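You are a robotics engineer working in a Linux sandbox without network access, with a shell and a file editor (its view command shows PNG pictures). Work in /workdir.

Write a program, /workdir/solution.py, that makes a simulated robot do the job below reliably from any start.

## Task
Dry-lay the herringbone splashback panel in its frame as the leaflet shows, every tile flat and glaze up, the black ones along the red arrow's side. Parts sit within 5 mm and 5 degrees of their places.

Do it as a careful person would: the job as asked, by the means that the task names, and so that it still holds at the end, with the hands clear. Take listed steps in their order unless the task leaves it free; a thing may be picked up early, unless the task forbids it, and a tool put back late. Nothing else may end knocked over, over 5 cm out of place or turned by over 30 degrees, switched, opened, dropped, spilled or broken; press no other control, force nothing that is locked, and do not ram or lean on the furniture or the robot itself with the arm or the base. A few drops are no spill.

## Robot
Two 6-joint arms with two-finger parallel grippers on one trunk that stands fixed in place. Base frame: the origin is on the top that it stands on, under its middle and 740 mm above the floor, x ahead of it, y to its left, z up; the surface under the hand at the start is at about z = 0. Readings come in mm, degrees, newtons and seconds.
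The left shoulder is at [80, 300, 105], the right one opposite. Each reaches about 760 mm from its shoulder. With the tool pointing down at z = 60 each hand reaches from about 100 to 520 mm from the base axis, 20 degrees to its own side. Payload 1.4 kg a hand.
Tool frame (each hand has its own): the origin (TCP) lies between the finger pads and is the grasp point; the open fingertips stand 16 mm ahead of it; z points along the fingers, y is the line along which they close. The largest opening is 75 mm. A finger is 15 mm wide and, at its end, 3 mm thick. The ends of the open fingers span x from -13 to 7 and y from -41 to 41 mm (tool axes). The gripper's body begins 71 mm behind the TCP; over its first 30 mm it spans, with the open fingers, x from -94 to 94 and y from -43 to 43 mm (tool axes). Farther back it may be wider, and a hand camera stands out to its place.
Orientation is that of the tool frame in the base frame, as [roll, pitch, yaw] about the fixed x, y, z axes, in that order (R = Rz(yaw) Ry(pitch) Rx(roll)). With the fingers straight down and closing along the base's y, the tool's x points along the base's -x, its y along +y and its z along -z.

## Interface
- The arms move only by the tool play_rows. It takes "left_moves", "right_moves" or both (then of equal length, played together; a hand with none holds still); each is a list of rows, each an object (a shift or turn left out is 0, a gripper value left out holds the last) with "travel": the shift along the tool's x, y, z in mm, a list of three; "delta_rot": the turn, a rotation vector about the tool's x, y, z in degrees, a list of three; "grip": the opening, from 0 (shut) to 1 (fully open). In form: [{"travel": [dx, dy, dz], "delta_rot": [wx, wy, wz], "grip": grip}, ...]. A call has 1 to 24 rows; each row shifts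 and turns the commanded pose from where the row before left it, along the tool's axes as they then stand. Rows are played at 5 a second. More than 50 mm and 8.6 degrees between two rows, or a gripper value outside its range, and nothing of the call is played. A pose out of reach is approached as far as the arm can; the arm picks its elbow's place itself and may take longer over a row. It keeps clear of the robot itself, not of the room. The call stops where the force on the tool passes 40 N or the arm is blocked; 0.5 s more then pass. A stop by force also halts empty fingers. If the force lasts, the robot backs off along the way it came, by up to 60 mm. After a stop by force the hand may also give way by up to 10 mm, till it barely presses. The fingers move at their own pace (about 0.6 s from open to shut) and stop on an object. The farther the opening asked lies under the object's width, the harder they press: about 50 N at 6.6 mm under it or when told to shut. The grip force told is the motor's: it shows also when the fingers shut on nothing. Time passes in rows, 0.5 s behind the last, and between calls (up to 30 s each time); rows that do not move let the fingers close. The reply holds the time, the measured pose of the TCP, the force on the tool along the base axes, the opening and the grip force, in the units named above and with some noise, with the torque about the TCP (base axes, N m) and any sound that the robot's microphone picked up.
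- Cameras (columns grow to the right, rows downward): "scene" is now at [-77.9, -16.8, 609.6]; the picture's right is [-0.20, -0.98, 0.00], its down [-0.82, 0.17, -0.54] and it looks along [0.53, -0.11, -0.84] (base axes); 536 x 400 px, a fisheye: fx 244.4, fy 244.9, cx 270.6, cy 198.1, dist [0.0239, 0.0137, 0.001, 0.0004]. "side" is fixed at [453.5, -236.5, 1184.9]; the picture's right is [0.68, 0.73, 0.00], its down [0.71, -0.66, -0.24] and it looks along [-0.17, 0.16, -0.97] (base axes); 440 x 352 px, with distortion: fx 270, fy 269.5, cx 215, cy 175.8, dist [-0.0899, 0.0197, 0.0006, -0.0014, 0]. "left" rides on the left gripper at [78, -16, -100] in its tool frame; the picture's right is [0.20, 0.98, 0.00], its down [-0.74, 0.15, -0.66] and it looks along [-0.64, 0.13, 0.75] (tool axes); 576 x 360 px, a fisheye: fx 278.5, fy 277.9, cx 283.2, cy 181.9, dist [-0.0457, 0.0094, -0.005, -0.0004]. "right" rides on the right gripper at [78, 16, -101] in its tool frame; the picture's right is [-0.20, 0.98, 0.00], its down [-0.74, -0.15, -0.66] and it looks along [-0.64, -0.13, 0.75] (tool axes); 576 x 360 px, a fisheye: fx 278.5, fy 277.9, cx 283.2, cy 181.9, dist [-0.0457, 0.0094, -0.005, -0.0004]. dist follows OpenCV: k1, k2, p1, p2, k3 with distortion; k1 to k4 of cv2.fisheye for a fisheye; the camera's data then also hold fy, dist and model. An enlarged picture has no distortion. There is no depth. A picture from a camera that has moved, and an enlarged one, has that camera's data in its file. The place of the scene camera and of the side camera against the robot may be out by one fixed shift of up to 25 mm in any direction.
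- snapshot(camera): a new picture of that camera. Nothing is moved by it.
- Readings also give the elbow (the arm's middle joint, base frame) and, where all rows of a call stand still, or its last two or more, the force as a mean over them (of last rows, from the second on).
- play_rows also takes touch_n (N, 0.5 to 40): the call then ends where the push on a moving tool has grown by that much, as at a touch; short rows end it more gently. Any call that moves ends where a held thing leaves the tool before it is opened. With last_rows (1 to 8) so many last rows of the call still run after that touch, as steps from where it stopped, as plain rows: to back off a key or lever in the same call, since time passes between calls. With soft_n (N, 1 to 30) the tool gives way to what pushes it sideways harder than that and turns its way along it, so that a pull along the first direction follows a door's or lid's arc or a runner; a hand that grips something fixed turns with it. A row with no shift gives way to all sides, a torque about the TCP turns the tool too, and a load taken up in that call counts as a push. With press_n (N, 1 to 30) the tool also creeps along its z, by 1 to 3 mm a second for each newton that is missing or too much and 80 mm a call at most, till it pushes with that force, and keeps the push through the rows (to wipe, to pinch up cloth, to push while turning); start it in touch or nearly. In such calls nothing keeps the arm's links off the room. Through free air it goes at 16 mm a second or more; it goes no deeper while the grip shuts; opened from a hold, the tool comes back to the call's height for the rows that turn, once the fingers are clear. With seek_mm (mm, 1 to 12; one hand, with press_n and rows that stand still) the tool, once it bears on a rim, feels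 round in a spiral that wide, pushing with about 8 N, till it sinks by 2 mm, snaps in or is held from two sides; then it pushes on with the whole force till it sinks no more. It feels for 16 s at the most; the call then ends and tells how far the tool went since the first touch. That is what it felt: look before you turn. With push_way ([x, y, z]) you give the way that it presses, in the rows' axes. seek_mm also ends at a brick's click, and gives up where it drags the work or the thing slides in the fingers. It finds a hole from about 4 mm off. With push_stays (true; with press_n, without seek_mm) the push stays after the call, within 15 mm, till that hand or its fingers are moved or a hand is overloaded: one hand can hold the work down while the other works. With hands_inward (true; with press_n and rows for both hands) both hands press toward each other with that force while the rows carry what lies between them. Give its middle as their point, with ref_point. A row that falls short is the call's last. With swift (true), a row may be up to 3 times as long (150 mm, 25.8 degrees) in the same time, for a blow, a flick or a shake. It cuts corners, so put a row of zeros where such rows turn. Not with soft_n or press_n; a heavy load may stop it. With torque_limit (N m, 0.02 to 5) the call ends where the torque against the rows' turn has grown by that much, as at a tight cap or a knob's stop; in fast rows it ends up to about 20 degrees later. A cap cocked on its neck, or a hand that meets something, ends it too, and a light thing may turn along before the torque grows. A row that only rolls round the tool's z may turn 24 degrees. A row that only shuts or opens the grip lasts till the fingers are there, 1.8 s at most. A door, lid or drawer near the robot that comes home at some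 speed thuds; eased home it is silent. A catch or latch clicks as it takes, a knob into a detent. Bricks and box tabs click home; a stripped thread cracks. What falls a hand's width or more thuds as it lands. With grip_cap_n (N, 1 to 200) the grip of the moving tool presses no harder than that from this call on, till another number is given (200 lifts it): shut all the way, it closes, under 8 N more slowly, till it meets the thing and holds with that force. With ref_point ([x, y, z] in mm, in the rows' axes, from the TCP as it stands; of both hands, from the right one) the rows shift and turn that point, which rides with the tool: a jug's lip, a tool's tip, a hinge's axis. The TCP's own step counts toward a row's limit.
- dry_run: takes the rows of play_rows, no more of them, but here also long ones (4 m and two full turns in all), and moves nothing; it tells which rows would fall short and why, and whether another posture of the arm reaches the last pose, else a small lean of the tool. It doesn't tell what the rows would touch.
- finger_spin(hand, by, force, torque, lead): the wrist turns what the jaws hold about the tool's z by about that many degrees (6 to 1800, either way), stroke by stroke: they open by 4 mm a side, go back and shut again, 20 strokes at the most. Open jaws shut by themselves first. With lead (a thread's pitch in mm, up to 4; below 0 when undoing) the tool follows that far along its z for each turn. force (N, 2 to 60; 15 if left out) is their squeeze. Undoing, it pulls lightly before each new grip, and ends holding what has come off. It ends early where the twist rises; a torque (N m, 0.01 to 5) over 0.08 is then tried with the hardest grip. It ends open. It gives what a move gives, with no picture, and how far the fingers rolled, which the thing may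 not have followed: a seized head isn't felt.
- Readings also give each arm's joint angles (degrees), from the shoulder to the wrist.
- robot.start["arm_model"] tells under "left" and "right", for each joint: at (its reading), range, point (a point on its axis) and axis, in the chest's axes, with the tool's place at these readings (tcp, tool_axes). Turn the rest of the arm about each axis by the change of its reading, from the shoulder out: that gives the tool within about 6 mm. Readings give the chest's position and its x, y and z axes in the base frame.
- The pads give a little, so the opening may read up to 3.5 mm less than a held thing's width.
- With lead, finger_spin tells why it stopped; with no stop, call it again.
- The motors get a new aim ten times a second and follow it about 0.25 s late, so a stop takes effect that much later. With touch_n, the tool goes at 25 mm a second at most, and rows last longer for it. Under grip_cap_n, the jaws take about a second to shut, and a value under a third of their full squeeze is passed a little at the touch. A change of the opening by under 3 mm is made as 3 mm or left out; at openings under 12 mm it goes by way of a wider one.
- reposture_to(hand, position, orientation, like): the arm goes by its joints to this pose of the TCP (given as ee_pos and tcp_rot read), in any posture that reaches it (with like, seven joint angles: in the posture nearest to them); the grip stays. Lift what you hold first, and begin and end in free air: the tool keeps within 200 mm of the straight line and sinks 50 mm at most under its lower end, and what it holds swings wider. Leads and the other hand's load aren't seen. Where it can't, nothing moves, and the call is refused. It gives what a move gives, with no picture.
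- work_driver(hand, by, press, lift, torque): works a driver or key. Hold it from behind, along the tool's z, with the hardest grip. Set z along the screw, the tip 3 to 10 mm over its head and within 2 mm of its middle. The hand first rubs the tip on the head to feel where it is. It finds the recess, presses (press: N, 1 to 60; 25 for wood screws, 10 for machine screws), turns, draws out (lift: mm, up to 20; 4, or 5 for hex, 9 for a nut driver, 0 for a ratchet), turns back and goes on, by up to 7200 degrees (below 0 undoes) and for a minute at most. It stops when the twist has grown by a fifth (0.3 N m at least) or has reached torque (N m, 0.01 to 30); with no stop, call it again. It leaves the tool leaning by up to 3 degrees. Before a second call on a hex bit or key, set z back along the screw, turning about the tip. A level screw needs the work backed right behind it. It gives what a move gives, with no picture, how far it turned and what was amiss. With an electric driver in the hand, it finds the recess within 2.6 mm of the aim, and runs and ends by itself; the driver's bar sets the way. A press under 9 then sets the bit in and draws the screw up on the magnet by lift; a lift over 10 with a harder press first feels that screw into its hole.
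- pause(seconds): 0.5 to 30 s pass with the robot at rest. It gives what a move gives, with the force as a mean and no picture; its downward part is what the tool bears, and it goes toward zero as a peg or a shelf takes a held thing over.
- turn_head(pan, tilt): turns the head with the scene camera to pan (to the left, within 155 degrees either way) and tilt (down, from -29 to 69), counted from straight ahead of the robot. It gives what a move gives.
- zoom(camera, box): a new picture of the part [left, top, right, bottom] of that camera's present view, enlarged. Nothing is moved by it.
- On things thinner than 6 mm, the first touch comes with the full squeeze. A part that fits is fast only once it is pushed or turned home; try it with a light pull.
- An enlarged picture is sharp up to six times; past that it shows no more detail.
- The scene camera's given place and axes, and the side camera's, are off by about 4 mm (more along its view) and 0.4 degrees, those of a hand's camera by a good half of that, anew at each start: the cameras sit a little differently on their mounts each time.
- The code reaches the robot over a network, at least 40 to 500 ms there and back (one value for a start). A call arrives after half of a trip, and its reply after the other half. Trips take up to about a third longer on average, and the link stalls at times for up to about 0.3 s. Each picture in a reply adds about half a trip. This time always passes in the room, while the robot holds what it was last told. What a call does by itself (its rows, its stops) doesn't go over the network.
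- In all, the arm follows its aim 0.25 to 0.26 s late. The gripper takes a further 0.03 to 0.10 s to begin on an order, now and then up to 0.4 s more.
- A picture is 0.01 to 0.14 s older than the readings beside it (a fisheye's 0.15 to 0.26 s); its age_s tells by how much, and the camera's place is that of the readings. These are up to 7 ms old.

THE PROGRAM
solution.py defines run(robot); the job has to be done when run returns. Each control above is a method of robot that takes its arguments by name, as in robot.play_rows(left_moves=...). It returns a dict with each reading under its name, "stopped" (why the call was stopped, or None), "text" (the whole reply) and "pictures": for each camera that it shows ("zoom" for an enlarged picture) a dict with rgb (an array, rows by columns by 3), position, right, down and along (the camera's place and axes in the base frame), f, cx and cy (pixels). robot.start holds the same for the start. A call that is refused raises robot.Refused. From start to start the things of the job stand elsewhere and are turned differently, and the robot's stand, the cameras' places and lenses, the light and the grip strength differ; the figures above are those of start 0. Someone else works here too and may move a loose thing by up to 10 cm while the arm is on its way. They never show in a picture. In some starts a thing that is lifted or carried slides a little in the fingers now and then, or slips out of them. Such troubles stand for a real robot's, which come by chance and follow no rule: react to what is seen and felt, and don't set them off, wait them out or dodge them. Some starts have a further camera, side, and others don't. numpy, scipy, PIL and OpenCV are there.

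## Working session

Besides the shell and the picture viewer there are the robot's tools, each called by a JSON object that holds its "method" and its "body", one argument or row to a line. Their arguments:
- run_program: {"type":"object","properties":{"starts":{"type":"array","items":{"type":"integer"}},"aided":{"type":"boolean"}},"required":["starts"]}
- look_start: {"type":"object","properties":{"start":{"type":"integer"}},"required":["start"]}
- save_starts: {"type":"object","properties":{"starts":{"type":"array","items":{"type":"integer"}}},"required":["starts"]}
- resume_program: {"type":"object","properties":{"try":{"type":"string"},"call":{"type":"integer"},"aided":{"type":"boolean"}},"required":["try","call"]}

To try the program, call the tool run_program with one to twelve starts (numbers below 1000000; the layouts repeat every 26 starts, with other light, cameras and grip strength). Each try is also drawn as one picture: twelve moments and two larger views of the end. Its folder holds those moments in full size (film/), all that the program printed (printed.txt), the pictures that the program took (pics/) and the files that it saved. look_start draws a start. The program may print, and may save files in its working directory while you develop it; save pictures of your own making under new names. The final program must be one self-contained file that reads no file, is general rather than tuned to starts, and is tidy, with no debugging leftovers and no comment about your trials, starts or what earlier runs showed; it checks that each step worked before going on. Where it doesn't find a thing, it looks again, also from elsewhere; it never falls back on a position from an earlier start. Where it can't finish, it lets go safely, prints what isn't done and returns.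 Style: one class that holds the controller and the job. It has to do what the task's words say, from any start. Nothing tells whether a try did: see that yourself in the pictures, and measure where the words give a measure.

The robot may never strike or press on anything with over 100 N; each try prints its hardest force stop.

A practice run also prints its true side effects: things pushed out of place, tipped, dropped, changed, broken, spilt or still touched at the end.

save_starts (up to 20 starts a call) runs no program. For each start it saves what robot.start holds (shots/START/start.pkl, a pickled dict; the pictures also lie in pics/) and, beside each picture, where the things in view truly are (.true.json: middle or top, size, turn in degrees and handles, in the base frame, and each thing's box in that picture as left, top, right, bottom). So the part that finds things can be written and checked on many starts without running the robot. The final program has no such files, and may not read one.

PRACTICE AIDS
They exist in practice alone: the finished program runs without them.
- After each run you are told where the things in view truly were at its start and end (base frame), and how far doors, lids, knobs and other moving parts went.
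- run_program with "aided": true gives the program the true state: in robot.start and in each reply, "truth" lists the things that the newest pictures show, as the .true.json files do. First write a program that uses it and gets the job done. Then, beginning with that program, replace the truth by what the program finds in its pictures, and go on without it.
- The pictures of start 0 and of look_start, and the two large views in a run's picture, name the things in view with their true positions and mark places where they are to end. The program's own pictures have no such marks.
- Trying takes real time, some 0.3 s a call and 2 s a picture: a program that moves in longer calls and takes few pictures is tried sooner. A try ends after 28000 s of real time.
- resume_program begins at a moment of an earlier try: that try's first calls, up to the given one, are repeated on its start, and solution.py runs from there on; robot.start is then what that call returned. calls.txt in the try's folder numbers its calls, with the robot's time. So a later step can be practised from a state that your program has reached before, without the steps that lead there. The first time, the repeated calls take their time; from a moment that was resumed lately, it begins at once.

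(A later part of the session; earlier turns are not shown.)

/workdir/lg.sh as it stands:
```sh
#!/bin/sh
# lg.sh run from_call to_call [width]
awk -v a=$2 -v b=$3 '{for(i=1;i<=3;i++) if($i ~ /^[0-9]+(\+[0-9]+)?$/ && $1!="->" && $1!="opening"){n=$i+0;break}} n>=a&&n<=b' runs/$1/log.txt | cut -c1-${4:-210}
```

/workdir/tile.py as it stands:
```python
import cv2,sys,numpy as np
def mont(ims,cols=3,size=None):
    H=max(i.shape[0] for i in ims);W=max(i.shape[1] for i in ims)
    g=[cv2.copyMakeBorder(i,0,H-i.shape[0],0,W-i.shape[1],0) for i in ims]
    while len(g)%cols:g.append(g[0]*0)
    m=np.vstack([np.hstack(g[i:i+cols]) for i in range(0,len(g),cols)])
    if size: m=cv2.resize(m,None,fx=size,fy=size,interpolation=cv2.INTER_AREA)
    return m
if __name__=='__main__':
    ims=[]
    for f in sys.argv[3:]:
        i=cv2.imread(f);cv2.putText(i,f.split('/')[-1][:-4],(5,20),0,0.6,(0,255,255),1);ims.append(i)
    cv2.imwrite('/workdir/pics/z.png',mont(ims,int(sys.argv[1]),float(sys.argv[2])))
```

{"method": "run_program", "body": {
  "starts": [12,16,20,22,23,24,25,2,4,5],
  "aided": true
}}

```text
start 12: the program ran to its end; ended at 1919 s after 1280 calls; force stops 0; side effects: none; picture: runs/028_start12/film.png
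truly, at the start (base frame, mm): black pencil tile middle [526.0, -263.0, 8.0], turned -106.0 degrees; black pencil tile middle [504.0, -486.0, 8.0], turned -149.0 degrees; black pencil tile middle [233.0, 210.0, 8.0], turned -100.0 degrees; square blue tile middle [504.0, -680.0, 6.0], turned 155.0 degrees; white tile middle [410.0, -774.0, 6.0], turned -159.0 degrees; white tile middle [369.0, -623.0, 6.0], turned -87.0 degrees; square blue tile middle [351.0, -486.0, 6.0], turned 130.0 degrees; green tile middle [594.0, 11.0, 6.0], turned -172.0 degrees; green tile middle [331.0, 12.0, 6.0], turned 53.0 degrees; green tile middle [53.0, 129.0, 6.0], turned 78.0 degrees; green tile middle [475.0, 214.0, 6.0], turned 47.0 degrees; white tile middle [109.0, -702.0, 6.0], turned -145.0 degrees; white tile middle [227.0, -579.0, 6.0], turned 0.0 degrees; white tile middle [222.0, -494.0, 6.0], turned 16.0 degrees; square blue tile middle [433.0, -19.0, 6.0], turned -118.0 degrees; square blue tile middle [368.0, 127.0, 6.0], turned -160.0 degrees
truly, at the end (base frame, mm): black pencil tile middle [425.0, -145.0, 17.0], turned 90.0 degrees; black pencil tile middle [425.0, -249.0, 17.0], turned -90.0 degrees; black pencil tile middle [425.0, -353.0, 17.0], turned 90.0 degrees; square blue tile middle [504.0, -680.0, 6.0], turned 155.0 degrees; white tile middle [310.0, -329.0, 15.0], turned 0.0 degrees; white tile middle [258.0, -277.0, 15.0], turned 0.0 degrees; square blue tile middle [388.0, -223.0, 15.0], turned 90.0 degrees; green tile middle [594.0, 11.0, 6.0], turned -172.0 degrees; green tile middle [388.0, -301.0, 15.0], turned 90.0 degrees; green tile middle [233.0, -146.0, 15.0], turned 90.0 degrees; green tile middle [285.0, -197.0, 15.0], turned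 90.0 degrees; white tile middle [109.0, -702.0, 6.0], turned -145.0 degrees; white tile middle [362.0, -171.0, 15.0], turned 0.0 degrees; white tile middle [311.0, -119.0, 15.0], turned 0.0 degrees; square blue tile middle [388.0, -120.0, 15.0], turned -90.0 degrees; square blue tile middle [368.0, 127.0, 6.0], turned -160.0 degrees
Not done: white tile (column 6, row 2), blue tile (column 3, row 5), blue tile (column 6, row 4), green tile (column 5, row 5)
calls 1280 time 1919.3 real 1916 done 13 {'no free way for the right arm': 15, 'no free way for the left arm': 15, 'no white tile is within reach': 13, 'the white tile is not where it was': 3}

start 16: the program ran to its end; ended at 1566 s after 1003 calls; force stops 0; side effects: none; picture: runs/028_start16/film.png
truly, at the start (base frame, mm): black pencil tile middle [433.0, 38.0, 8.0], turned -137.0 degrees; black pencil tile middle [292.0, -50.0, 8.0], turned 43.0 degrees; black pencil tile middle [455.0, 718.0, 8.0], turned 75.0 degrees; square blue tile middle [189.0, -3.0, 6.0], turned -163.0 degrees; white tile middle [573.0, -37.0, 6.0], turned 79.0 degrees; white tile middle [291.0, 54.0, 6.0], turned -6.0 degrees; square blue tile middle [444.0, 142.0, 6.0], turned 80.0 degrees; green tile middle [328.0, 548.0, 6.0], turned 154.0 degrees; green tile middle [122.0, 699.0, 6.0], turned 84.0 degrees; green tile middle [358.0, 683.0, 6.0], turned 10.0 degrees; green tile middle [329.0, 817.0, 6.0], turned 147.0 degrees; white tile middle [63.0, -134.0, 6.0], turned 41.0 degrees; white tile middle [268.0, -196.0, 6.0], turned 123.0 degrees; white tile middle [1.0, 153.0, 6.0], turned -8.0 degrees; square blue tile middle [530.0, 621.0, 6.0], turned -106.0 degrees; square blue tile middle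 [464.0, 467.0, 6.0], turned 29.0 degrees
truly, at the end (base frame, mm): black pencil tile middle [375.0, 405.0, 17.0], turned -90.0 degrees; black pencil tile middle [375.0, 301.0, 17.0], turned -90.0 degrees; black pencil tile middle [375.0, 195.0, 17.0], turned -90.0 degrees; square blue tile middle [338.0, 328.0, 15.0], turned 180.0 degrees; white tile middle [260.0, 223.0, 15.0], turned -180.0 degrees; white tile middle [261.0, 431.0, 15.0], turned 0.0 degrees; square blue tile middle [182.0, 327.0, 15.0], turned 0.0 degrees; green tile middle [182.0, 197.0, 15.0], turned 91.0 degrees; green tile middle [287.0, 301.0, 15.0], turned 90.0 degrees; green tile middle [183.0, 405.0, 15.0], turned 90.0 degrees; green tile middle [235.0, 352.0, 15.0], turned 90.0 degrees; white tile middle [312.0, 171.0, 15.0], turned 0.0 degrees; white tile middle [209.0, 275.0, 15.0], turned 180.0 degrees; white tile middle [312.0, 379.0, 15.0], turned -180.0 degrees; square blue tile middle [235.0, 170.0, 15.0], turned -180.0 degrees; square blue tile middle [338.0, 431.0, 15.0], turned -90.0 degrees
Not done: green tile (column 2, row 4)
calls 1003 time 1566.2 real 1242 done 16 {'the fingers did not get down beside the white ': 4, 'the black tile is not where it was': 1}

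start 20: the program ran to its end; ended at 975 s after 804 calls; force stops 0; side effects: none; picture: runs/028_start20/film.png
truly, at the start (base frame, mm): black pencil tile middle [518.0, 135.0, 8.0], turned -98.0 degrees; black pencil tile middle [414.0, -272.0, 8.0], turned 102.0 degrees; black pencil tile middle [433.0, 559.0, 8.0], turned -20.0 degrees; square blue tile middle [463.0, -104.0, 6.0], turned -167.0 degrees; white tile middle [509.0, 9.0, 6.0], turned 101.0 degrees; white tile middle [346.0, -145.0, 6.0], turned 91.0 degrees; square blue tile middle [594.0, -212.0, 6.0], turned -142.0 degrees; green tile middle [575.0, 600.0, 6.0], turned -24.0 degrees; green tile middle [388.0, 446.0, 6.0], turned 11.0 degrees; green tile middle [298.0, 603.0, 6.0], turned -135.0 degrees; green tile middle [225.0, 486.0, 6.0], turned 170.0 degrees; white tile middle [314.0, -287.0, 6.0], turned 1.0 degrees; white tile middle [249.0, -196.0, 6.0], turned -3.0 degrees; white tile middle [134.0, -74.0, 6.0], turned 11.0 degrees; square blue tile middle [541.0, 458.0, 6.0], turned 93.0 degrees; square blue tile middle [380.0, 356.0, 6.0], turned 91.0 degrees
truly, at the end (base frame, mm): black pencil tile middle [425.0, 254.0, 17.0], turned -90.0 degrees; black pencil tile middle [425.0, 46.0, 17.0], turned -90.0 degrees; black pencil tile middle [425.0, 150.0, 17.0], turned -90.0 degrees; square blue tile middle [233.0, 177.0, 15.0], turned -90.0 degrees; white tile middle [362.0, 20.0, 15.0], turned -180.0 degrees; white tile middle [362.0, 228.0, 15.0], turned -180.0 degrees; square blue tile middle [285.0, 21.0, 15.0], turned -90.0 degrees; green tile middle [337.0, 150.0, 15.0], turned -90.0 degrees; green tile middle [388.0, 98.0, 15.0], turned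 -90.0 degrees; green tile middle [233.0, 46.0, 15.0], turned 90.0 degrees; green tile middle [231.0, 254.0, 15.0], turned -90.0 degrees; white tile middle [311.0, 73.0, 15.0], turned 0.0 degrees; white tile middle [259.0, 125.0, 15.0], turned 180.0 degrees; white tile middle [311.0, 281.0, 15.0], turned -180.0 degrees; square blue tile middle [388.0, 176.0, 15.0], turned 90.0 degrees; square blue tile middle [388.0, 281.0, 15.0], turned -180.0 degrees
The panel is laid.
calls 804 time 975.3 real 865 done 17 {}

start 22: the program ran to its end; ended at 1041 s after 771 calls; force stops 0; side effects: none; picture: runs/028_start22/film.png
truly, at the start (base frame, mm): black pencil tile middle [435.0, 153.0, 8.0], turned 99.0 degrees; black pencil tile middle [131.0, -104.0, 8.0], turned 11.0 degrees; black pencil tile middle [268.0, 735.0, 8.0], turned 65.0 degrees; square blue tile middle [430.0, 55.0, 6.0], turned 93.0 degrees; white tile middle [266.0, -125.0, 6.0], turned -137.0 degrees; white tile middle [448.0, -99.0, 6.0], turned -155.0 degrees; square blue tile middle [533.0, 1.0, 6.0], turned -56.0 degrees; green tile middle [312.0, 629.0, 6.0], turned 2.0 degrees; green tile middle [316.0, 557.0, 6.0], turned -2.0 degrees; green tile middle [276.0, 838.0, 6.0], turned -8.0 degrees; green tile middle [145.0, 717.0, 6.0], turned -151.0 degrees; white tile middle [314.0, 63.0, 6.0], turned -19.0 degrees; white tile middle [151.0, -18.0, 6.0], turned 5.0 degrees; white tile middle [58.0, 106.0, 6.0], turned 153.0 degrees; square blue tile middle [532.0, 636.0, 6.0], turned 23.0 degrees; square blue tile middle [384.0, 771.0, 6.0], turned -39.0 degrees
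truly, at the end (base frame, mm): black pencil tile middle [375.0, 405.0, 17.0], turned -90.0 degrees; black pencil tile middle [375.0, 301.0, 17.0], turned 90.0 degrees; black pencil tile middle [375.0, 198.0, 17.0], turned -90.0 degrees; square blue tile middle [338.0, 430.0, 15.0], turned -180.0 degrees; white tile middle [261.0, 222.0, 15.0], turned -180.0 degrees; white tile middle [312.0, 171.0, 15.0], turned -180.0 degrees; square blue tile middle [338.0, 326.0, 15.0], turned -180.0 degrees; green tile middle [235.0, 353.0, 15.0], turned -90.0 degrees; green tile middle [338.0, 249.0, 15.0], turned -90.0 degrees; green tile middle [287.0, 300.0, 15.0], turned 90.0 degrees; green tile middle [183.0, 196.0, 15.0], turned 90.0 degrees; white tile middle [261.0, 431.0, 15.0], turned 0.0 degrees; white tile middle [209.0, 274.0, 15.0], turned 0.0 degrees; white tile middle [312.0, 377.0, 15.0], turned -180.0 degrees; square blue tile middle [235.0, 171.0, 15.0], turned 90.0 degrees; square blue tile middle [183.0, 325.0, 15.0], turned 0.0 degrees
The panel is laid.
calls 771 time 1041.0 real 926 done 17 {'the blue tile is not where it was': 1, 'no free way for the right arm': 1}

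start 23: the program ran to its end; ended at 1122 s after 963 calls; force stops 0; side effects: none; picture: runs/028_start23/film.png
truly, at the start (base frame, mm): black pencil tile middle [515.0, 317.0, 8.0], turned 111.0 degrees; black pencil tile middle [338.0, -214.0, 8.0], turned -29.0 degrees; black pencil tile middle [233.0, 727.0, 8.0], turned 4.0 degrees; square blue tile middle [607.0, -15.0, 6.0], turned 79.0 degrees; white tile middle [364.0, -96.0, 6.0], turned -9.0 degrees; white tile middle [359.0, 34.0, 6.0], turned -3.0 degrees; square blue tile middle [479.0, -1.0, 6.0], turned -139.0 degrees; green tile middle [362.0, 589.0, 6.0], turned -70.0 degrees; green tile middle [284.0, 483.0, 6.0], turned 8.0 degrees; green tile middle [179.0, 661.0, 6.0], turned -1.0 degrees; green tile middle [238.0, 582.0, 6.0], turned 3.0 degrees; white tile middle [203.0, -211.0, 6.0], turned 115.0 degrees; white tile middle [159.0, -75.0, 6.0], turned -3.0 degrees; white tile middle [128.0, 103.0, 6.0], turned 12.0 degrees; square blue tile middle [475.0, 550.0, 6.0], turned 14.0 degrees; square blue tile middle [360.0, 720.0, 6.0], turned 33.0 degrees
truly, at the end (base frame, mm): black pencil tile middle [425.0, 355.0, 17.0], turned -90.0 degrees; black pencil tile middle [425.0, 250.0, 17.0], turned 90.0 degrees; black pencil tile middle [425.0, 147.0, 17.0], turned 90.0 degrees; square blue tile middle [285.0, 121.0, 15.0], turned 0.0 degrees; white tile middle [259.0, 225.0, 15.0], turned 0.0 degrees; white tile middle [362.0, 329.0, 15.0], turned 0.0 degrees; square blue tile middle [233.0, 277.0, 15.0], turned -180.0 degrees; green tile middle [388.0, 199.0, 15.0], turned 90.0 degrees; green tile middle [233.0, 355.0, 15.0], turned 90.0 degrees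; green tile middle [284.0, 303.0, 15.0], turned 90.0 degrees; green tile middle [337.0, 251.0, 15.0], turned 90.0 degrees; white tile middle [310.0, 173.0, 15.0], turned -180.0 degrees; white tile middle [362.0, 120.0, 15.0], turned 0.0 degrees; white tile middle [311.0, 381.0, 15.0], turned -180.0 degrees; square blue tile middle [388.0, 380.0, 15.0], turned 90.0 degrees; square blue tile middle [388.0, 277.0, 15.0], turned 90.0 degrees
The panel is laid.
calls 963 time 1121.5 real 1017 done 17 {'the fingers did not get down beside the green ': 4, 'the tile slipped out of the fingers': 2, 'the black tile is not where it was': 1}

start 24: the program ran to its end; ended at 522 s after 311 calls; force stops 0; side effects: none; picture: runs/028_start24/film.png
truly, at the start (base frame, mm): black pencil tile middle [442.0, 102.0, 8.0], turned 71.0 degrees; black pencil tile middle [87.0, -150.0, 8.0], turned 20.0 degrees; black pencil tile middle [657.0, 628.0, 8.0], turned -75.0 degrees; square blue tile middle [330.0, -161.0, 6.0], turned -152.0 degrees; white tile middle [190.0, 28.0, 6.0], turned 19.0 degrees; white tile middle [255.0, -77.0, 6.0], turned 16.0 degrees; square blue tile middle [355.0, 4.0, 6.0], turned 56.0 degrees; green tile middle [606.0, 416.0, 6.0], turned -55.0 degrees; green tile middle [556.0, 195.0, 6.0], turned -142.0 degrees; green tile middle [465.0, 726.0, 6.0], turned -44.0 degrees; green tile middle [524.0, 524.0, 6.0], turned -31.0 degrees; white tile middle [-125.0, 38.0, 6.0], turned 147.0 degrees; white tile middle [200.0, -217.0, 6.0], turned 127.0 degrees; white tile middle [44.0, 121.0, 6.0], turned -35.0 degrees; square blue tile middle [746.0, 375.0, 6.0], turned -107.0 degrees; square blue tile middle [618.0, 280.0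, 6.0], turned -129.0 degrees
truly, at the end (base frame, mm): black pencil tile middle [479.0, 233.0, 17.0], turned 45.0 degrees; black pencil tile middle [405.0, 160.0, 17.0], turned 45.0 degrees; black pencil tile middle [765.0, 487.0, 8.0], turned -126.0 degrees; square blue tile middle [330.0, -161.0, 6.0], turned -152.0 degrees; white tile middle [190.0, 28.0, 6.0], turned 19.0 degrees; white tile middle [255.0, -77.0, 6.0], turned 16.0 degrees; square blue tile middle [355.0, 4.0, 6.0], turned 56.0 degrees; green tile middle [606.0, 416.0, 6.0], turned -55.0 degrees; green tile middle [556.0, 195.0, 6.0], turned -142.0 degrees; green tile middle [465.0, 726.0, 6.0], turned -44.0 degrees; green tile middle [524.0, 524.0, 6.0], turned -31.0 degrees; white tile middle [-125.0, 38.0, 6.0], turned 147.0 degrees; white tile middle [200.0, -217.0, 6.0], turned 127.0 degrees; white tile middle [44.0, 121.0, 6.0], turned -35.0 degrees; square blue tile middle [746.0, 375.0, 6.0], turned -107.0 degrees; square blue tile middle [618.0, 280.0, 6.0], turned -129.0 degrees
Not done: black tile (column 5, row 1), blue tile (column 1, row 2), white tile (column 1, row 3), white tile (column 2, row 2), blue tile (column 3, row 2), green tile (column 4, row 2), green tile (column 3, row 3), green tile (column 2, row 4), green tile (column 1, row 5), white tile (column 4, row 4), white tile (column 5, row 3), white tile (column 6, row 2), blue tile (column 3, row 5), blue tile (column 6, row 4), green tile (column 5, row 5)
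calls 311 time 521.3 real 414 done 2 {'no black tile is within reach': 11, 'the fingers did not get down beside the black ': 2}

start 25: the program ran to its end; ended at 1358 s after 1028 calls; force stops 0; side effects: none; picture: runs/028_start25/film.png
truly, at the start (base frame, mm): black pencil tile middle [513.0, -222.0, 8.0], turned -81.0 degrees; black pencil tile middle [259.0, -654.0, 8.0], turned -5.0 degrees; black pencil tile middle [292.0, 54.0, 8.0], turned -178.0 degrees; square blue tile middle [407.0, -749.0, 6.0], turned 124.0 degrees; white tile middle [370.0, -571.0, 6.0], turned -4.0 degrees; white tile middle [369.0, -467.0, 6.0], turned -13.0 degrees; square blue tile middle [479.0, -469.0, 6.0], turned -69.0 degrees; green tile middle [415.0, 228.0, 6.0], turned 15.0 degrees; green tile middle [447.0, 46.0, 6.0], turned 16.0 degrees; green tile middle [100.0, 163.0, 6.0], turned 13.0 degrees; green tile middle [303.0, -11.0, 6.0], turned -178.0 degrees; white tile middle [224.0, -755.0, 6.0], turned 78.0 degrees; white tile middle [655.0, -542.0, 6.0], turned -110.0 degrees; white tile middle [125.0, -463.0, 6.0], turned -140.0 degrees; square blue tile middle [566.0, 99.0, 6.0], turned -86.0 degrees; square blue tile middle [498.0, -110.0, 6.0], turned -81.0 degrees
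truly, at the end (base frame, mm): black pencil tile middle [425.0, -145.0, 17.0], turned -90.0 degrees; black pencil tile middle [425.0, -353.0, 17.0], turned 90.0 degrees; black pencil tile middle [425.0, -249.0, 17.0], turned -90.0 degrees; square blue tile middle [232.0, -223.0, 15.0], turned -90.0 degrees; white tile middle [311.0, -120.0, 15.0], turned 0.0 degrees; white tile middle [362.0, -172.0, 15.0], turned 0.0 degrees; square blue tile middle [388.0, -223.0, 15.0], turned 0.0 degrees; green tile middle [233.0, -146.0, 15.0], turned -90.0 degrees; green tile middle [285.0, -197.0, 15.0], turned 90.0 degrees; green tile middle [142.0, 182.0, 6.0], turned 23.0 degrees; green tile middle [388.0, -301.0, 15.0], turned -90.0 degrees; white tile middle [259.0, -276.0, 15.0], turned -180.0 degrees; white tile middle [310.0, -327.0, 15.0], turned -180.0 degrees; white tile middle [362.0, -379.0, 15.0], turned 0.0 degrees; square blue tile middle [284.0, -379.0, 15.0], turned 90.0 degrees; square blue tile middle [388.0, -120.0, 15.0], turned 180.0 degrees
Not done: green tile (column 4, row 2), green tile (column 5, row 5)
calls 1028 time 1358.4 real 1174 done 15 {'the fingers did not get down beside the green ': 12, 'the left arm did not get where it was sent': 3, 'the black tile does not go into its place': 1, 'the right arm did not get where it was sent': 1}

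start 2: the program ran to its end; ended at 1382 s after 968 calls; force stops 0; side effects: none; picture: runs/028_start2/film.png
truly, at the start (base frame, mm): black pencil tile middle [482.0, 137.0, 8.0], turned -106.0 degrees; black pencil tile middle [391.0, -354.0, 8.0], turned -168.0 degrees; black pencil tile middle [370.0, 360.0, 8.0], turned -27.0 degrees; square blue tile middle [543.0, -297.0, 6.0], turned -97.0 degrees; white tile middle [333.0, -187.0, 6.0], turned 91.0 degrees; white tile middle [377.0, -73.0, 6.0], turned -2.0 degrees; square blue tile middle [515.0, -63.0, 6.0], turned -167.0 degrees; green tile middle [348.0, 649.0, 6.0], turned -152.0 degrees; green tile middle [597.0, 454.0, 6.0], turned -159.0 degrees; green tile middle [155.0, 592.0, 6.0], turned -29.0 degrees; green tile middle [140.0, 453.0, 6.0], turned 24.0 degrees; white tile middle [223.0, -362.0, 6.0], turned -60.0 degrees; white tile middle [131.0, -186.0, 6.0], turned -55.0 degrees; white tile middle [235.0, -80.0, 6.0], turned -8.0 degrees; square blue tile middle [381.0, 460.0, 6.0], turned -126.0 degrees; square blue tile middle [506.0, 267.0, 6.0], turned -98.0 degrees
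truly, at the end (base frame, mm): black pencil tile middle [425.0, 150.0, 17.0], turned -90.0 degrees; black pencil tile middle [425.0, 46.0, 17.0], turned -90.0 degrees; black pencil tile middle [425.0, 254.0, 17.0], turned 90.0 degrees; square blue tile middle [232.0, 176.0, 15.0], turned -180.0 degrees; white tile middle [259.0, 124.0, 15.0], turned 0.0 degrees; white tile middle [362.0, 228.0, 15.0], turned 0.0 degrees; square blue tile middle [285.0, 20.0, 15.0], turned 90.0 degrees; green tile middle [233.0, 255.0, 15.0], turned 90.0 degrees; green tile middle [336.0, 150.0, 15.0], turned 90.0 degrees; green tile middle [285.0, 202.0, 15.0], turned 90.0 degrees; green tile middle [233.0, 47.0, 15.0], turned -90.0 degrees; white tile middle [311.0, 72.0, 15.0], turned 0.0 degrees; white tile middle [362.0, 21.0, 15.0], turned -180.0 degrees; white tile middle [311.0, 280.0, 15.0], turned 0.0 degrees; square blue tile middle [388.0, 177.0, 15.0], turned -180.0 degrees; square blue tile middle [388.0, 280.0, 15.0], turned -180.0 degrees
The panel is laid.
calls 968 time 1381.8 real 1180 done 17 {'the fingers did not get down beside the white ': 3, 'the tile slipped out of the fingers': 1, 'the white tile does not go into its place': 1, 'no white tile is within reach': 1}

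start 4: the program ran to its end; ended at 707 s after 631 calls; force stops 0; side effects: none; picture: runs/028_start4/film.png
truly, at the start (base frame, mm): black pencil tile middle [298.0, 25.0, 8.0], turned -10.0 degrees; black pencil tile middle [353.0, -712.0, 8.0], turned -23.0 degrees; black pencil tile middle [290.0, 108.0, 8.0], turned -16.0 degrees; square blue tile middle [519.0, -452.0, 6.0], turned -23.0 degrees; white tile middle [237.0, -567.0, 6.0], turned 124.0 degrees; white tile middle [417.0, -550.0, 6.0], turned 170.0 degrees; square blue tile middle [446.0, -373.0, 6.0], turned 12.0 degrees; green tile middle [409.0, 35.0, 6.0], turned -98.0 degrees; green tile middle [459.0, 254.0, 6.0], turned 37.0 degrees; green tile middle [260.0, 319.0, 6.0], turned 79.0 degrees; green tile middle [153.0, 93.0, 6.0], turned -12.0 degrees; white tile middle [1.0, -527.0, 6.0], turned 7.0 degrees; white tile middle [504.0, -657.0, 6.0], turned 169.0 degrees; white tile middle [191.0, -458.0, 6.0], turned 8.0 degrees; square blue tile middle [305.0, 211.0, 6.0], turned 102.0 degrees; square blue tile middle [536.0, 106.0, 6.0], turned 174.0 degrees
truly, at the end (base frame, mm): black pencil tile middle [375.0, -200.0, 17.0], turned 90.0 degrees; black pencil tile middle [375.0, -303.0, 17.0], turned 90.0 degrees; black pencil tile middle [375.0, -96.0, 17.0], turned -90.0 degrees; square blue tile middle [234.0, -329.0, 15.0], turned 90.0 degrees; white tile middle [312.0, -330.0, 15.0], turned -180.0 degrees; white tile middle [261.0, -69.0, 15.0], turned 180.0 degrees; square blue tile middle [338.0, -70.0, 15.0], turned 90.0 degrees; green tile middle [235.0, -147.0, 15.0], turned -90.0 degrees; green tile middle [459.0, 254.0, 6.0], turned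 37.0 degrees; green tile middle [182.0, -96.0, 15.0], turned 90.0 degrees; green tile middle [286.0, -199.0, 15.0], turned -90.0 degrees; white tile middle [312.0, -121.0, 15.0], turned 180.0 degrees; white tile middle [208.0, -226.0, 15.0], turned 180.0 degrees; white tile middle [261.0, -277.0, 15.0], turned 0.0 degrees; square blue tile middle [338.0, -175.0, 15.0], turned -180.0 degrees; square blue tile middle [183.0, -174.0, 15.0], turned 90.0 degrees
Not done: green tile (column 5, row 5)
calls 631 time 707.4 real 669 done 16 {'the place is out of reach': 16, 'the tile slipped out of the fingers': 2}

start 5: the program ran to its end; ended at 1054 s after 863 calls; force stops 0; side effects: none; picture: runs/028_start5/film.png
truly, at the start (base frame, mm): black pencil tile middle [485.0, 284.0, 8.0], turned -75.0 degrees; black pencil tile middle [498.0, -107.0, 8.0], turned -47.0 degrees; black pencil tile middle [161.0, 423.0, 8.0], turned 98.0 degrees; square blue tile middle [484.0, -5.0, 6.0], turned 66.0 degrees; white tile middle [372.0, -76.0, 6.0], turned -8.0 degrees; white tile middle [380.0, 38.0, 6.0], turned -6.0 degrees; square blue tile middle [499.0, 87.0, 6.0], turned 172.0 degrees; green tile middle [396.0, 613.0, 6.0], turned -11.0 degrees; green tile middle [536.0, 668.0, 6.0], turned 27.0 degrees; green tile middle [119.0, 544.0, 6.0], turned -1.0 degrees; green tile middle [276.0, 497.0, 6.0], turned -89.0 degrees; white tile middle [363.0, -291.0, 6.0], turned 149.0 degrees; white tile middle [217.0, -85.0, 6.0], turned 25.0 degrees; white tile middle [119.0, 64.0, 6.0], turned 13.0 degrees; square blue tile middle [135.0, 634.0, 6.0], turned 5.0 degrees; square blue tile middle [256.0, 725.0, 6.0], turned -34.0 degrees
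truly, at the end (base frame, mm): black pencil tile middle [425.0, 354.0, 17.0], turned 90.0 degrees; black pencil tile middle [425.0, 250.0, 17.0], turned -90.0 degrees; black pencil tile middle [425.0, 146.0, 17.0], turned -90.0 degrees; square blue tile middle [284.0, 119.0, 15.0], turned 90.0 degrees; white tile middle [259.0, 224.0, 15.0], turned 0.0 degrees; white tile middle [311.0, 173.0, 15.0], turned 0.0 degrees; square blue tile middle [388.0, 276.0, 15.0], turned 90.0 degrees; green tile middle [232.0, 355.0, 15.0], turned 90.0 degrees; green tile middle [233.0, 146.0, 15.0], turned -91.0 degrees; green tile middle [285.0, 302.0, 15.0], turned 91.0 degrees; green tile middle [337.0, 250.0, 15.0], turned -90.0 degrees; white tile middle [362.0, 120.0, 15.0], turned 180.0 degrees; white tile middle [362.0, 328.0, 15.0], turned -180.0 degrees; white tile middle [311.0, 380.0, 15.0], turned 0.0 degrees; square blue tile middle [233.0, 277.0, 15.0], turned 90.0 degrees; square blue tile middle [388.0, 380.0, 15.0], turned 180.0 degrees
The panel is laid.
calls 863 time 1053.6 real 983 done 17 {'the blue tile cannot be gripped as planned': 2, 'the white tile is not where it was': 1}
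```

```bash
cd /workdir
grep -n "TROUBLE\|^pick\|^drag\|^put_down" runs/028_start25/log.txt | grep -B1 -A0 TROUBLE | cut -c1-170 | head -24; n=$(grep -m1 "did not get down" runs/028_start25/log.txt | awk '{print $2}'); ./lg.sh 028_start25 $((n-28)) $n 200
```

```text
59:pick 92 right black(263.9,-657.5,-0.0|-5.3) (263.9,-657.5,-0.0|-5.3) 0
102:TROUBLE 166 black tile (column 5, row 1) the black tile does not go into its place
--
307:pick 412 right green(101.7,159.8,0.0|13.3) (101.7,159.8,0.0|13.3) 0
320:TROUBLE 422 green tile (column 2, row 4) the fingers did not get down beside the green tile
--
570:pick 836 right green(101.0,160.5,0.0|13.6) (101.0,160.5,0.0|13.6) 10
583:TROUBLE 847 green tile (column 5, row 5) the fingers did not get down beside the green tile
585:pick 849 right green(102.6,162.8,0.0|12.7) (102.6,162.8,0.0|-167.3) -10
598:TROUBLE 860 green tile (column 5, row 5) the fingers did not get down beside the green tile
600:pick 860 right green(103.6,164.4,0.0|-167.0) (103.6,164.4,0.0|13.0) 20
612:TROUBLE 875 green tile (column 5, row 5) the fingers did not get down beside the green tile
614:pick 875 right green(102.5,163.7,0.0|12.8) (102.5,163.7,0.0|12.8) 0
618:TROUBLE 878 green tile (column 5, row 5) the right arm did not get where it was sent
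620:pick 878 left green(102.5,163.7,0.0|12.8) (102.5,163.7,0.0|12.8) 0
635:TROUBLE 891 green tile (column 5, row 5) the fingers did not get down beside the green tile
637:pick 891 right green(102.0,163.1,0.0|12.5) (102.0,163.1,0.0|12.5) 10
653:TROUBLE 910 green tile (column 5, row 5) the fingers did not get down beside the green tile
655:pick 910 left green(103.0,163.2,0.0|12.3) (103.0,163.2,0.0|-167.7) 10
659:TROUBLE 916 green tile (column 5, row 5) the left arm did not get where it was sent
661:pick 916 right green(103.0,163.2,0.0|-167.7) (103.0,163.2,0.0|-167.7) -10
674:TROUBLE 929 green tile (column 5, row 5) the fingers did not get down beside the green tile
676:pick 929 left green(104.3,164.2,0.0|-167.2) (104.3,164.2,0.0|12.8) -10
680:TROUBLE 934 green tile (column 5, row 5) the left arm did not get where it was sent
  look 395 r tr=1 d[-0.6 -1.0 -0.6|-0.2 -0.5 0.0] sd[0.8 1.1 0.5] n=98/99 foc=1.00 (105.8,-128.1,0.0|56.8) moved[-0.3 -0.5 0.0|-0.0 0.0 -0.0]
  settle 395+0 ok=1 miss[0.9 -0.2 -0.7|0.0 0.8 -0.3] lead[ 2.3 -0.1 -3.5]
  opening 0.0 -> 50.7 
  look 398 r tr=1 d[-0.5 0.6 0.0|-0.1 -0.1 -0.1] sd[0.9 1.2 0.7] n=100/101 foc=1.00 (105.5,-129.3,12.9|56.6 t0.4) moved[-0.3 0.5 0.2|-0.1 0.2 -0.2]
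lay 400 right green tile (column 3, row 3) (338.4,-250.2,9.4|90.0)
  look 402 r tr=1 d[-1.1 0.7 1.7|0.2 -0.2 0.1] sd[0.5 0.6 0.2] n=351/412 foc=0.83 (328.6,-254.3,45.7|89.7 t0.8) moved[-1.1 0.8 1.6|0.3 -0.0 -0.2]
  settle 403+1 ok=1 miss[0.6 -0.6 0.6|-0.1 -0.1 -0.3] lead[ 2.6 -0.5 -1.6]
  settle 404+1 ok=1 miss[-1.0 -0.8 1.0|0.0 -0.0 0.1] lead[ 1.6 -1.4 -0.5]
  settle 405+2 ok=1 miss[0.4 0.1 0.3|0.0 -0.1 0.2] lead[2.4 1.1 0.8]
  look 408 r tr=1 d[0.0 -0.6 -0.2|0.0 -0.0 -0.2] sd[0.5 0.5 0.2] n=285/339 foc=0.80 (338.5,-250.6,14.8|89.4) moved[0.2 -0.6 -0.1|0.1 -0.1 -0.4]
  settle 408+0 ok=1 miss[0.2 0.8 0.3|-0.1 0.0 0.6] lead[2.4 1.1 0.8]
  settle 408+1 ok=1 miss[0.0 -0.4 -1.0|0.1 0.1 0.2] lead[ 2.4  0.7 -0.1]
  opening 60.0 -> 60.5 
  inspect 411 right green(338.8,-249.5,9.4|89.8)
    look 412 r tr=1 d[-0.4 1.0 0.2|0.0 -0.0 0.1] sd[0.4 0.5 0.2] n=393/457 foc=0.89 (338.5,-249.9,10.1|90.3 t0.9) moved[-0.3 -0.4 0.7|0.8 0.4 0.5] off[0.7 0.3 0.7|0.8 0.4 0.3]
  -> 8
=== 412 t=427 green tile (column 2, row 4)
pick 412 right green(101.7,159.8,0.0|13.3) (101.7,159.8,0.0|13.3) 0
  look 414 r tr=1 d[0.3 -2.6 -5.0|-0.9 0.5 0.2] sd[2.5 2.2 0.7] n=77/102 foc=1.00 (101.0,161.1,0.0|13.4) moved[-0.7 1.3 0.0|0.0 0.0 0.1] est-true [ 1.  -1.9  0. ] 0.4
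   !! 415 None [('right hand out of reach,', "row 2 (row 2: the arm would meet the robot's body; short by 8.0 mm and 0.0 degrees)")]
   !! 416 None [('right hand out of reach,', "row 1 (row 1: the arm would meet the robot's body; short by 4.0 mm and 0.0 degrees)")]
   !! 417 None [('right hand out of reach,', "row 1 (row 1: the arm would meet the robot's body; short by 4.0 mm and 0.0 degrees)")]
  settle 415+2 ok=0 miss[-0.6 10.8 -23.6|0.6 -0.6 -0.2] lead[0. 0. 0.]
   !! 418 None [('right hand out of reach,', "row 1 (row 1: the arm would meet the robot's body; short by 4.0 mm and 0.0 degrees)")]
   !! 419 None [('right hand out of reach,', "row 1 (row 1: the arm would meet the robot's body; short by 4.0 mm and 0.0 degrees)")]
  settle 417+2 ok=0 miss[-0.5 10.8 -34.5|0.6 -0.6 -0.2] lead[0. 0. 0.]
  look 420 r tr=1 d[-0.0 -1.1 -1.0|-0.0 -0.4 0.1] sd[2.3 1.9 0.6] n=70/95 foc=1.00 (101.0,160.5,0.0|13.6) moved[0.0 -0.6 0.0|0.0 0.0 0.2] est-true [ 1.  -2.5  0. ] 0.6
   !! 421 None [('right hand out of reach,', "row 1 (row 1: the arm would meet the robot's body; short by 5.0 mm and 0.0 degrees)")]
   !! 422 None [('right hand out of reach,', "row 3 (row 3: the arm would meet the robot's body; short by 3.0 mm and 0.0 degrees)")]
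  settle 420+2 ok=0 miss[-0.4 11.3 -34.0|0.6 -0.2 -0.1] lead[0. 0. 0.]
TROUBLE 422 green tile (column 2, row 4) the fingers did not get down beside the green tile
=== 422 t=439 green tile (column 2, row 4)
```

```bash
cd /workdir && sed -n '570,760p' runs/028_start25/log.txt | grep "^pick\|TROUBLE\|^drag\|^put\|settle\|!!" | sed 's/right hand out of reach,/R/; s/left hand out of reach,/L/; s/the arm would meet the robot.s body/BODY/' | awk '/^pick|^drag|^put/{c=0} {c++; if(c<=3||/TROUBLE/)print}' | cut -c1-130 | head -48; python tile.py 2 1 runs/028_start25/L0420.jpg shots/25/pics/000_side.png
```

```text
pick 836 right green(101.0,160.5,0.0|13.6) (101.0,160.5,0.0|13.6) 10
   !! 840 None [('R', "row 2 (row 2: BODY; short by 3.0 mm and 0.0 degrees)")]
   !! 841 None [('R', "row 1 (row 1: BODY; short by 4.0 mm and 0.0 degrees)")]
TROUBLE 847 green tile (column 5, row 5) the fingers did not get down beside the green tile
pick 849 right green(102.6,162.8,0.0|12.7) (102.6,162.8,0.0|-167.3) -10
   !! 853 None [('R', "row 1 (row 1: BODY; short by 9.0 mm and 0.0 degrees)")]
   !! 854 None [('R', "row 2 (row 2: BODY; short by 3.0 mm and 0.0 degrees)")]
TROUBLE 860 green tile (column 5, row 5) the fingers did not get down beside the green tile
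pick 860 right green(103.6,164.4,0.0|-167.0) (103.6,164.4,0.0|13.0) 20
   !! 864 None [('R', "row 1 (row 1: BODY; short by 7.0 mm and 0.0 degrees)")]
   !! 865 None [('R', "row 1 (row 1: BODY; short by 4.0 mm and 0.0 degrees)")]
TROUBLE 875 green tile (column 5, row 5) the fingers did not get down beside the green tile
pick 875 right green(102.5,163.7,0.0|12.8) (102.5,163.7,0.0|12.8) 0
   !! 876 None [('R', "row 1 (row 1: BODY; short by 2.0 mm and 7.0 degrees)")]
   !! 877 None [('R', "row 1 (row 1: BODY; short by 2.0 mm and 7.0 degrees)")]
TROUBLE 878 green tile (column 5, row 5) the right arm did not get where it was sent
pick 878 left green(102.5,163.7,0.0|12.8) (102.5,163.7,0.0|12.8) 0
   !! 881 None [('L ', "row 21 (row 21: BODY; short by 13.0 mm and 2.0 degrees)")]
   !! 882 None [('L ', "row 1 (row 1: BODY; short by 12.0 mm and 2.0 degrees)")]
TROUBLE 891 green tile (column 5, row 5) the fingers did not get down beside the green tile
pick 891 right green(102.0,163.1,0.0|12.5) (102.0,163.1,0.0|12.5) 10
   !! 896 None [('R', "row 1 (row 1: BODY; short by 9.0 mm and 0.0 degrees)")]
   !! 897 None [('R', "row 1 (row 1: BODY; short by 4.0 mm and 0.0 degrees)")]
TROUBLE 910 green tile (column 5, row 5) the fingers did not get down beside the green tile
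pick 910 left green(103.0,163.2,0.0|12.3) (103.0,163.2,0.0|-167.7) 10
   !! 914 None [('L ', "row 11 (row 11: BODY; short by 4.0 mm and 3.0 degrees)")]
   !! 915 None [('L ', "row 1 (row 1: BODY; short by 6.0 mm and 5.0 degrees)")]
TROUBLE 916 green tile (column 5, row 5) the left arm did not get where it was sent
pick 916 right green(103.0,163.2,0.0|-167.7) (103.0,163.2,0.0|-167.7) -10
   !! 922 None [('R', "row 1 (row 1: BODY; short by 12.0 mm and 1.0 degrees)")]
   !! 923 None [('R', "row 1 (row 1: BODY; short by 4.0 mm and 0.0 degrees)")]
TROUBLE 929 green tile (column 5, row 5) the fingers did not get down beside the green tile
pick 929 left green(104.3,164.2,0.0|-167.2) (104.3,164.2,0.0|12.8) -10
   !! 932 None [('L ', "row 21 (row 21: BODY; short by 17.0 mm and 3.0 degrees)")]
   !! 933 None [('L ', "row 1 (row 1: BODY; short by 18.0 mm and 3.0 degrees)")]
TROUBLE 934 green tile (column 5, row 5) the left arm did not get where it was sent
pick 934 right green(104.3,164.2,0.0|12.8) (104.3,164.2,0.0|12.8) 20
   !! 939 None [('R', "row 1 (row 1: BODY; short by 7.0 mm and 0.0 degrees)")]
   !! 940 None [('R', "row 1 (row 1: BODY; short by 5.0 mm and 0.0 degrees)")]
TROUBLE 946 green tile (column 5, row 5) the fingers did not get down beside the green tile
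pick 946 left green(103.3,163.4,0.0|13.0) (103.3,163.4,0.0|-167.0) 20
   !! 950 None [('L ', "row 13 (row 13: BODY; short by 9.0 mm and 6.0 degrees)")]
   !! 952 None [('L ', "row 1 (row 1: BODY; short by 10.0 mm and 3.0 degrees)")]
TROUBLE 963 green tile (column 5, row 5) the fingers did not get down beside the green tile
pick 963 right green(104.0,162.6,0.0|-167.4) (104.0,162.6,0.0|12.6) 0
   !! 969 None [('R', "row 1 (row 1: BODY; short by 8.0 mm and 0.0 degrees)")]
   !! 970 None [('R', "row 2 (row 2: BODY; short by 4.0 mm and 0.0 degrees)")]
TROUBLE 976 green tile (column 5, row 5) the fingers did not get down beside the green tile
```

View /workdir/pics/z.png

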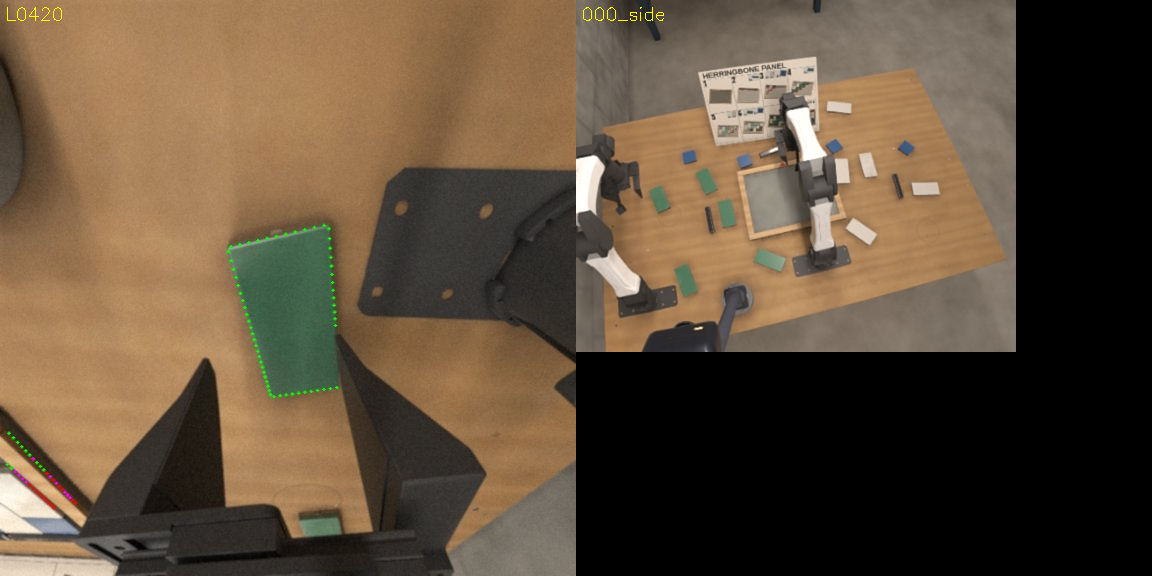

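```bash
cd /workdir && grep -n "^drag\|^pick\|TROUBLE\|^-> bla\|^-> .* bla\|^survey\|^search\|^find_lost" runs/028_start24/log.txt | cut -c1-150 | sed -n 4,34p; echo; grep -n "^drag\|^pick.*white\|TROUBLE\|^put_down" runs/028_start12/log.txt | cut -c1-140 | grep -v "no free" | tail -n +3 | head -14; grep -m2 -n "no free way" runs/028_start12/log.txt; echo; tail -n 32 runs/028_start16/log.txt | grep -v "settle\|END" | cut -c1-200 | tail -n 12; grep "^offs" runs/028*/log.txt | cut -c10-120
```

```text
5:-> frame (330.6,224.2,-0.0|-45.2) 15 blu(326.8,-169.0,-0.0|28.3) blu(349.9,-4.7,0.0|55.5) gre(550.6,184.3,0.0|38.2) whi(186.3,19.4,0.0|18.6) gre(508
6:pick 11 left black(442.6,95.1,-0.0|70.6) (442.6,95.1,-0.0|70.6) 0
32:pick 46 left black(85.1,-158.0,-0.0|20.0) (85.1,-158.0,-0.0|-160.0) 0
45:TROUBLE 57 black tile (column 3, row 1) the fingers did not get down beside the black tile
47:pick 59 left black(86.1,-158.6,0.0|-160.3) (86.1,-158.6,0.0|-160.3) 10
58:TROUBLE 73 black tile (column 3, row 1) the fingers did not get down beside the black tile
60:pick 75 left black(86.0,-158.6,0.0|-160.2) (86.0,-158.6,0.0|19.8) -10
81:drag 106 left black(656.3,617.5,-0.0|104.2) (74.7,5.9,12.8|17.8) [-94.  -34.2   0. ] False
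86:find_lost 129 left
89:-> bla(403.7,150.3,9.4|44.3) bla(703.0,538.4,-0.0|98.8)
90:drag 132 left black(703.0,538.4,-0.0|98.8) (83.3,4.2,12.8|35.6) [-94.  -34.2   0. ] False
96:find_lost 154 left
99:-> bla(403.7,150.3,9.4|44.3) bla(725.4,469.6,-0.0|87.6)
100:drag 159 left black(725.4,469.6,-0.0|87.6) (-66.2,16.2,14.4|-167.4) [94.  34.2  0. ] False
105:find_lost 177 left
108:-> bla(403.7,150.3,9.4|44.3) bla(726.8,493.3,-0.0|83.0)
109:drag 182 left black(726.8,493.3,-0.0|83.0) (-77.1,15.9,14.4|19.3) [94.  34.2  0. ] False
114:find_lost 202 left
117:-> bla(403.7,150.3,9.4|44.3) bla(728.2,491.6,-0.0|83.0)
118:drag 205 left black(728.2,491.6,-0.0|83.0) (23.0,31.0,12.8|25.5) [-27.4 -75.2   0. ] False
125:find_lost 222 left
134:-> bla(403.7,150.3,9.4|44.3) bla(757.2,475.5,1.8|52.9 t2.0)
135:TROUBLE 228 black tile (column 5, row 1) no black tile is within reach
137:survey 228
138:-> frame (330.6,224.2,-0.0|-45.2) 15 blu(327.3,-166.3,-0.0|28.5) blu(351.9,-4.8,0.0|55.4) gre(552.4,184.5,-0.0|38.2) whi(186.2,20.0,0.0|18.5) gre(
139:search 237 black
140:-> frame (330.6,224.2,-0.0|-45.2) 15 blu(327.3,-166.3,-0.0|28.5) blu(351.9,-4.8,0.0|55.4) gre(552.4,184.5,-0.0|38.2) whi(186.2,20.0,0.0|18.5) gre(
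141:TROUBLE 237 black tile (column 5, row 1) no black tile is within reach
143:survey 237
144:-> frame (330.6,224.2,-0.0|-45.2) 15 blu(327.3,-166.3,-0.0|28.5) blu(351.9,-4.8,0.0|55.4) gre(552.4,184.5,-0.0|38.2) whi(186.2,20.0,0.0|18.5) gre(
145:search 245 black

231:TROUBLE 312 green tile (column 2, row 4) the tile slipped out of the fingers
249:put_down 343 left (348.0,32.0,0.0|-0.0)
251:TROUBLE 344 green tile (column 2, row 4) the tile slipped out of the fingers
265:put_down 358 left (324.0,-16.0,0.0|-0.0)
322:drag 441 right white(406.8,-778.2,-0.0|21.0) (-2.2,-43.7,15.8|14.3) [  0. 100.   0.] False
331:pick 467 right white(359.6,-612.1,0.0|98.2) (359.6,-612.1,0.0|-81.8) 0
352:pick 495 right white(373.4,-693.2,0.0|20.4) (373.4,-693.2,0.0|-159.6) 0
438:TROUBLE 566 white tile (column 6, row 2) no white tile is within reach
502:TROUBLE 614 white tile (column 6, row 2) no white tile is within reach
573:TROUBLE 666 white tile (column 6, row 2) no white tile is within reach
640:TROUBLE 712 white tile (column 6, row 2) no white tile is within reach
709:TROUBLE 762 white tile (column 6, row 2) no white tile is within reach
780:TROUBLE 814 white tile (column 6, row 2) no white tile is within reach
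847:TROUBLE 860 white tile (column 6, row 2) no white tile is within reach
392:TROUBLE 545 search no free way for the right arm
393:TROUBLE 546 search no free way for the left arm

sup fra1.00 blu0.80 whi0.75 whi1.00 whi1.00 blu1.00 whi0.00 whi1.00 blu1.00 blu0.00 bla0.75 gre0.61 bla0.61 bla0.00 gre0.64 gre0.95 gre0.75 gre1.00
inspect 995 left green(297.7,307.1,9.4|89.8)
  look 996 l tr=1 d[0.0 0.0 0.0|-0.0 -0.0 -0.0] sd[0.3 0.3 0.2] n=641/728 foc=0.66 (297.7,307.1,9.2|89.6 t0.4) moved[-0.0 0.0 -0.2|-0.4 0.1 -0.2] est-true [10.7  6.2  0.2] -0.4 off[1.5 1.1 -0.2|-0.4 0
-> 16
look 998 l tr=1 d[-0.7 -0.2 0.6|0.1 -0.3 -0.0] sd[0.3 0.4 0.3] n=502/529
sup fra1.00 blu0.75 whi0.00 whi1.00 whi1.00 blu0.00 whi1.00 blu1.00 bla0.97 gre0.81 bla0.82 bla0.00 gre0.93 gre0.75 gre1.00
look 1000 l tr=1 d[1.2 -0.2 0.4|-0.5 -0.6 -0.2] sd[0.5 0.4 0.4] n=352/402
sup fra1.00 blu0.76 whi1.00 whi0.00 blu0.00 whi1.00 blu0.66 bla0.00 gre0.00 bla0.56 gre0.96 gre0.96 gre1.00
look 1002 l tr=1 d[-0.2 1.5 0.7|0.1 -0.1 0.2] sd[0.5 0.5 0.5] n=244/262
sup fra1.00 blu1.00 whi1.00 whi1.00 blu0.84 bla0.00 gre0.00 bla0.80 gre0.00 gre0.00 gre0.00
offs 0.5 0.8 0.7 1.4 2.7 2.2 2.4 2.4 2.5 2.5 2.7 3.3 2.3 2.2 2.4 2.0 2.5
frame (281.3,306.1,-0.0|-0.2)
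start16/log.txt:offs 0.9 1.8 2.8 1.2 2.5 1.8 2.2 2.4 1.9 3.1 2.1 3.5 3.1 3.0 3.9 2.3 3.2
start16/log.txt:offs 1.3 3.1 4.5 0.8 2.1 1.8 1.8 2.1 2.4 2.3 2.4 2.4 1.8 1.5 1.6 1.8 1.6
start16/log.txt:offs 0.5 0.8 0.7 1.4 2.7 2.2 2.4 2.4 2.5 2.5 2.7 3.3 2.3 2.2 2.4 2.0 2.5
start2/log.txt:offs 0.6 0.8 1.5 0.5 1.4 0.9 1.7 1.7 2.3 2.1 2.7 2.7 2.2 2.2 1.9 2.1 3.1
start20/log.txt:offs 0.2 0.1 1.0 1.0 2.1 1.1 1.0 0.9 0.4 2.2 0.7 2.6 2.7 1.6 1.9 3.0 2.0
start20/log.txt:offs 0.6 0.9 2.1 1.4 2.1 1.5 1.3 1.5 2.2 2.4 1.5 3.2 2.0 1.3 3.0 2.4 2.3
start22/log.txt:offs 2.1 2.6 3.1 1.0 1.9 1.2 2.0 1.5 1.9 4.1 2.5 2.9 2.8 2.6 3.3 2.8 3.0
start22/log.txt:offs 0.7 2.0 2.4 0.8 1.8 1.4 1.2 1.2 1.8 2.3 2.1 2.8 2.0 3.1 2.4 2.5 3.0
start23/log.txt:offs 1.0 1.3 1.9 1.0 2.1 1.1 1.7 1.4 1.9 4.3 1.9 3.0 3.0 1.6 3.0 2.0 3.0
start23/log.txt:offs 3.8 3.0 1.1 2.2 1.3 1.7 1.2 2.0 1.8 2.0 3.2 3.1 1.5 2.4 2.9 3.4
start23/log.txt:offs 1.1 1.8 1.6 1.2 2.1 1.4 1.9 1.6 1.9 1.8 2.2 3.1 3.1 2.1 2.3 2.5 3.4
start5/log.txt:offs 0.5 0.9 0.8 1.5 2.6 1.7 1.4 1.3 2.3 2.8 1.9 2.9 2.9 1.8 1.2 2.5 2.7
start5/log.txt:offs 0.3 0.7 1.0 0.3 1.3 1.1 1.1 1.3 2.0 1.5 0.9 2.8 2.3 1.4 2.7 3.5 2.0
start5/log.txt:offs 0.3 0.3 0.9 1.1 1.9 1.0 1.0 0.9 1.8 1.8 1.0 2.2 2.1 2.1 2.8 1.1 1.6
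```

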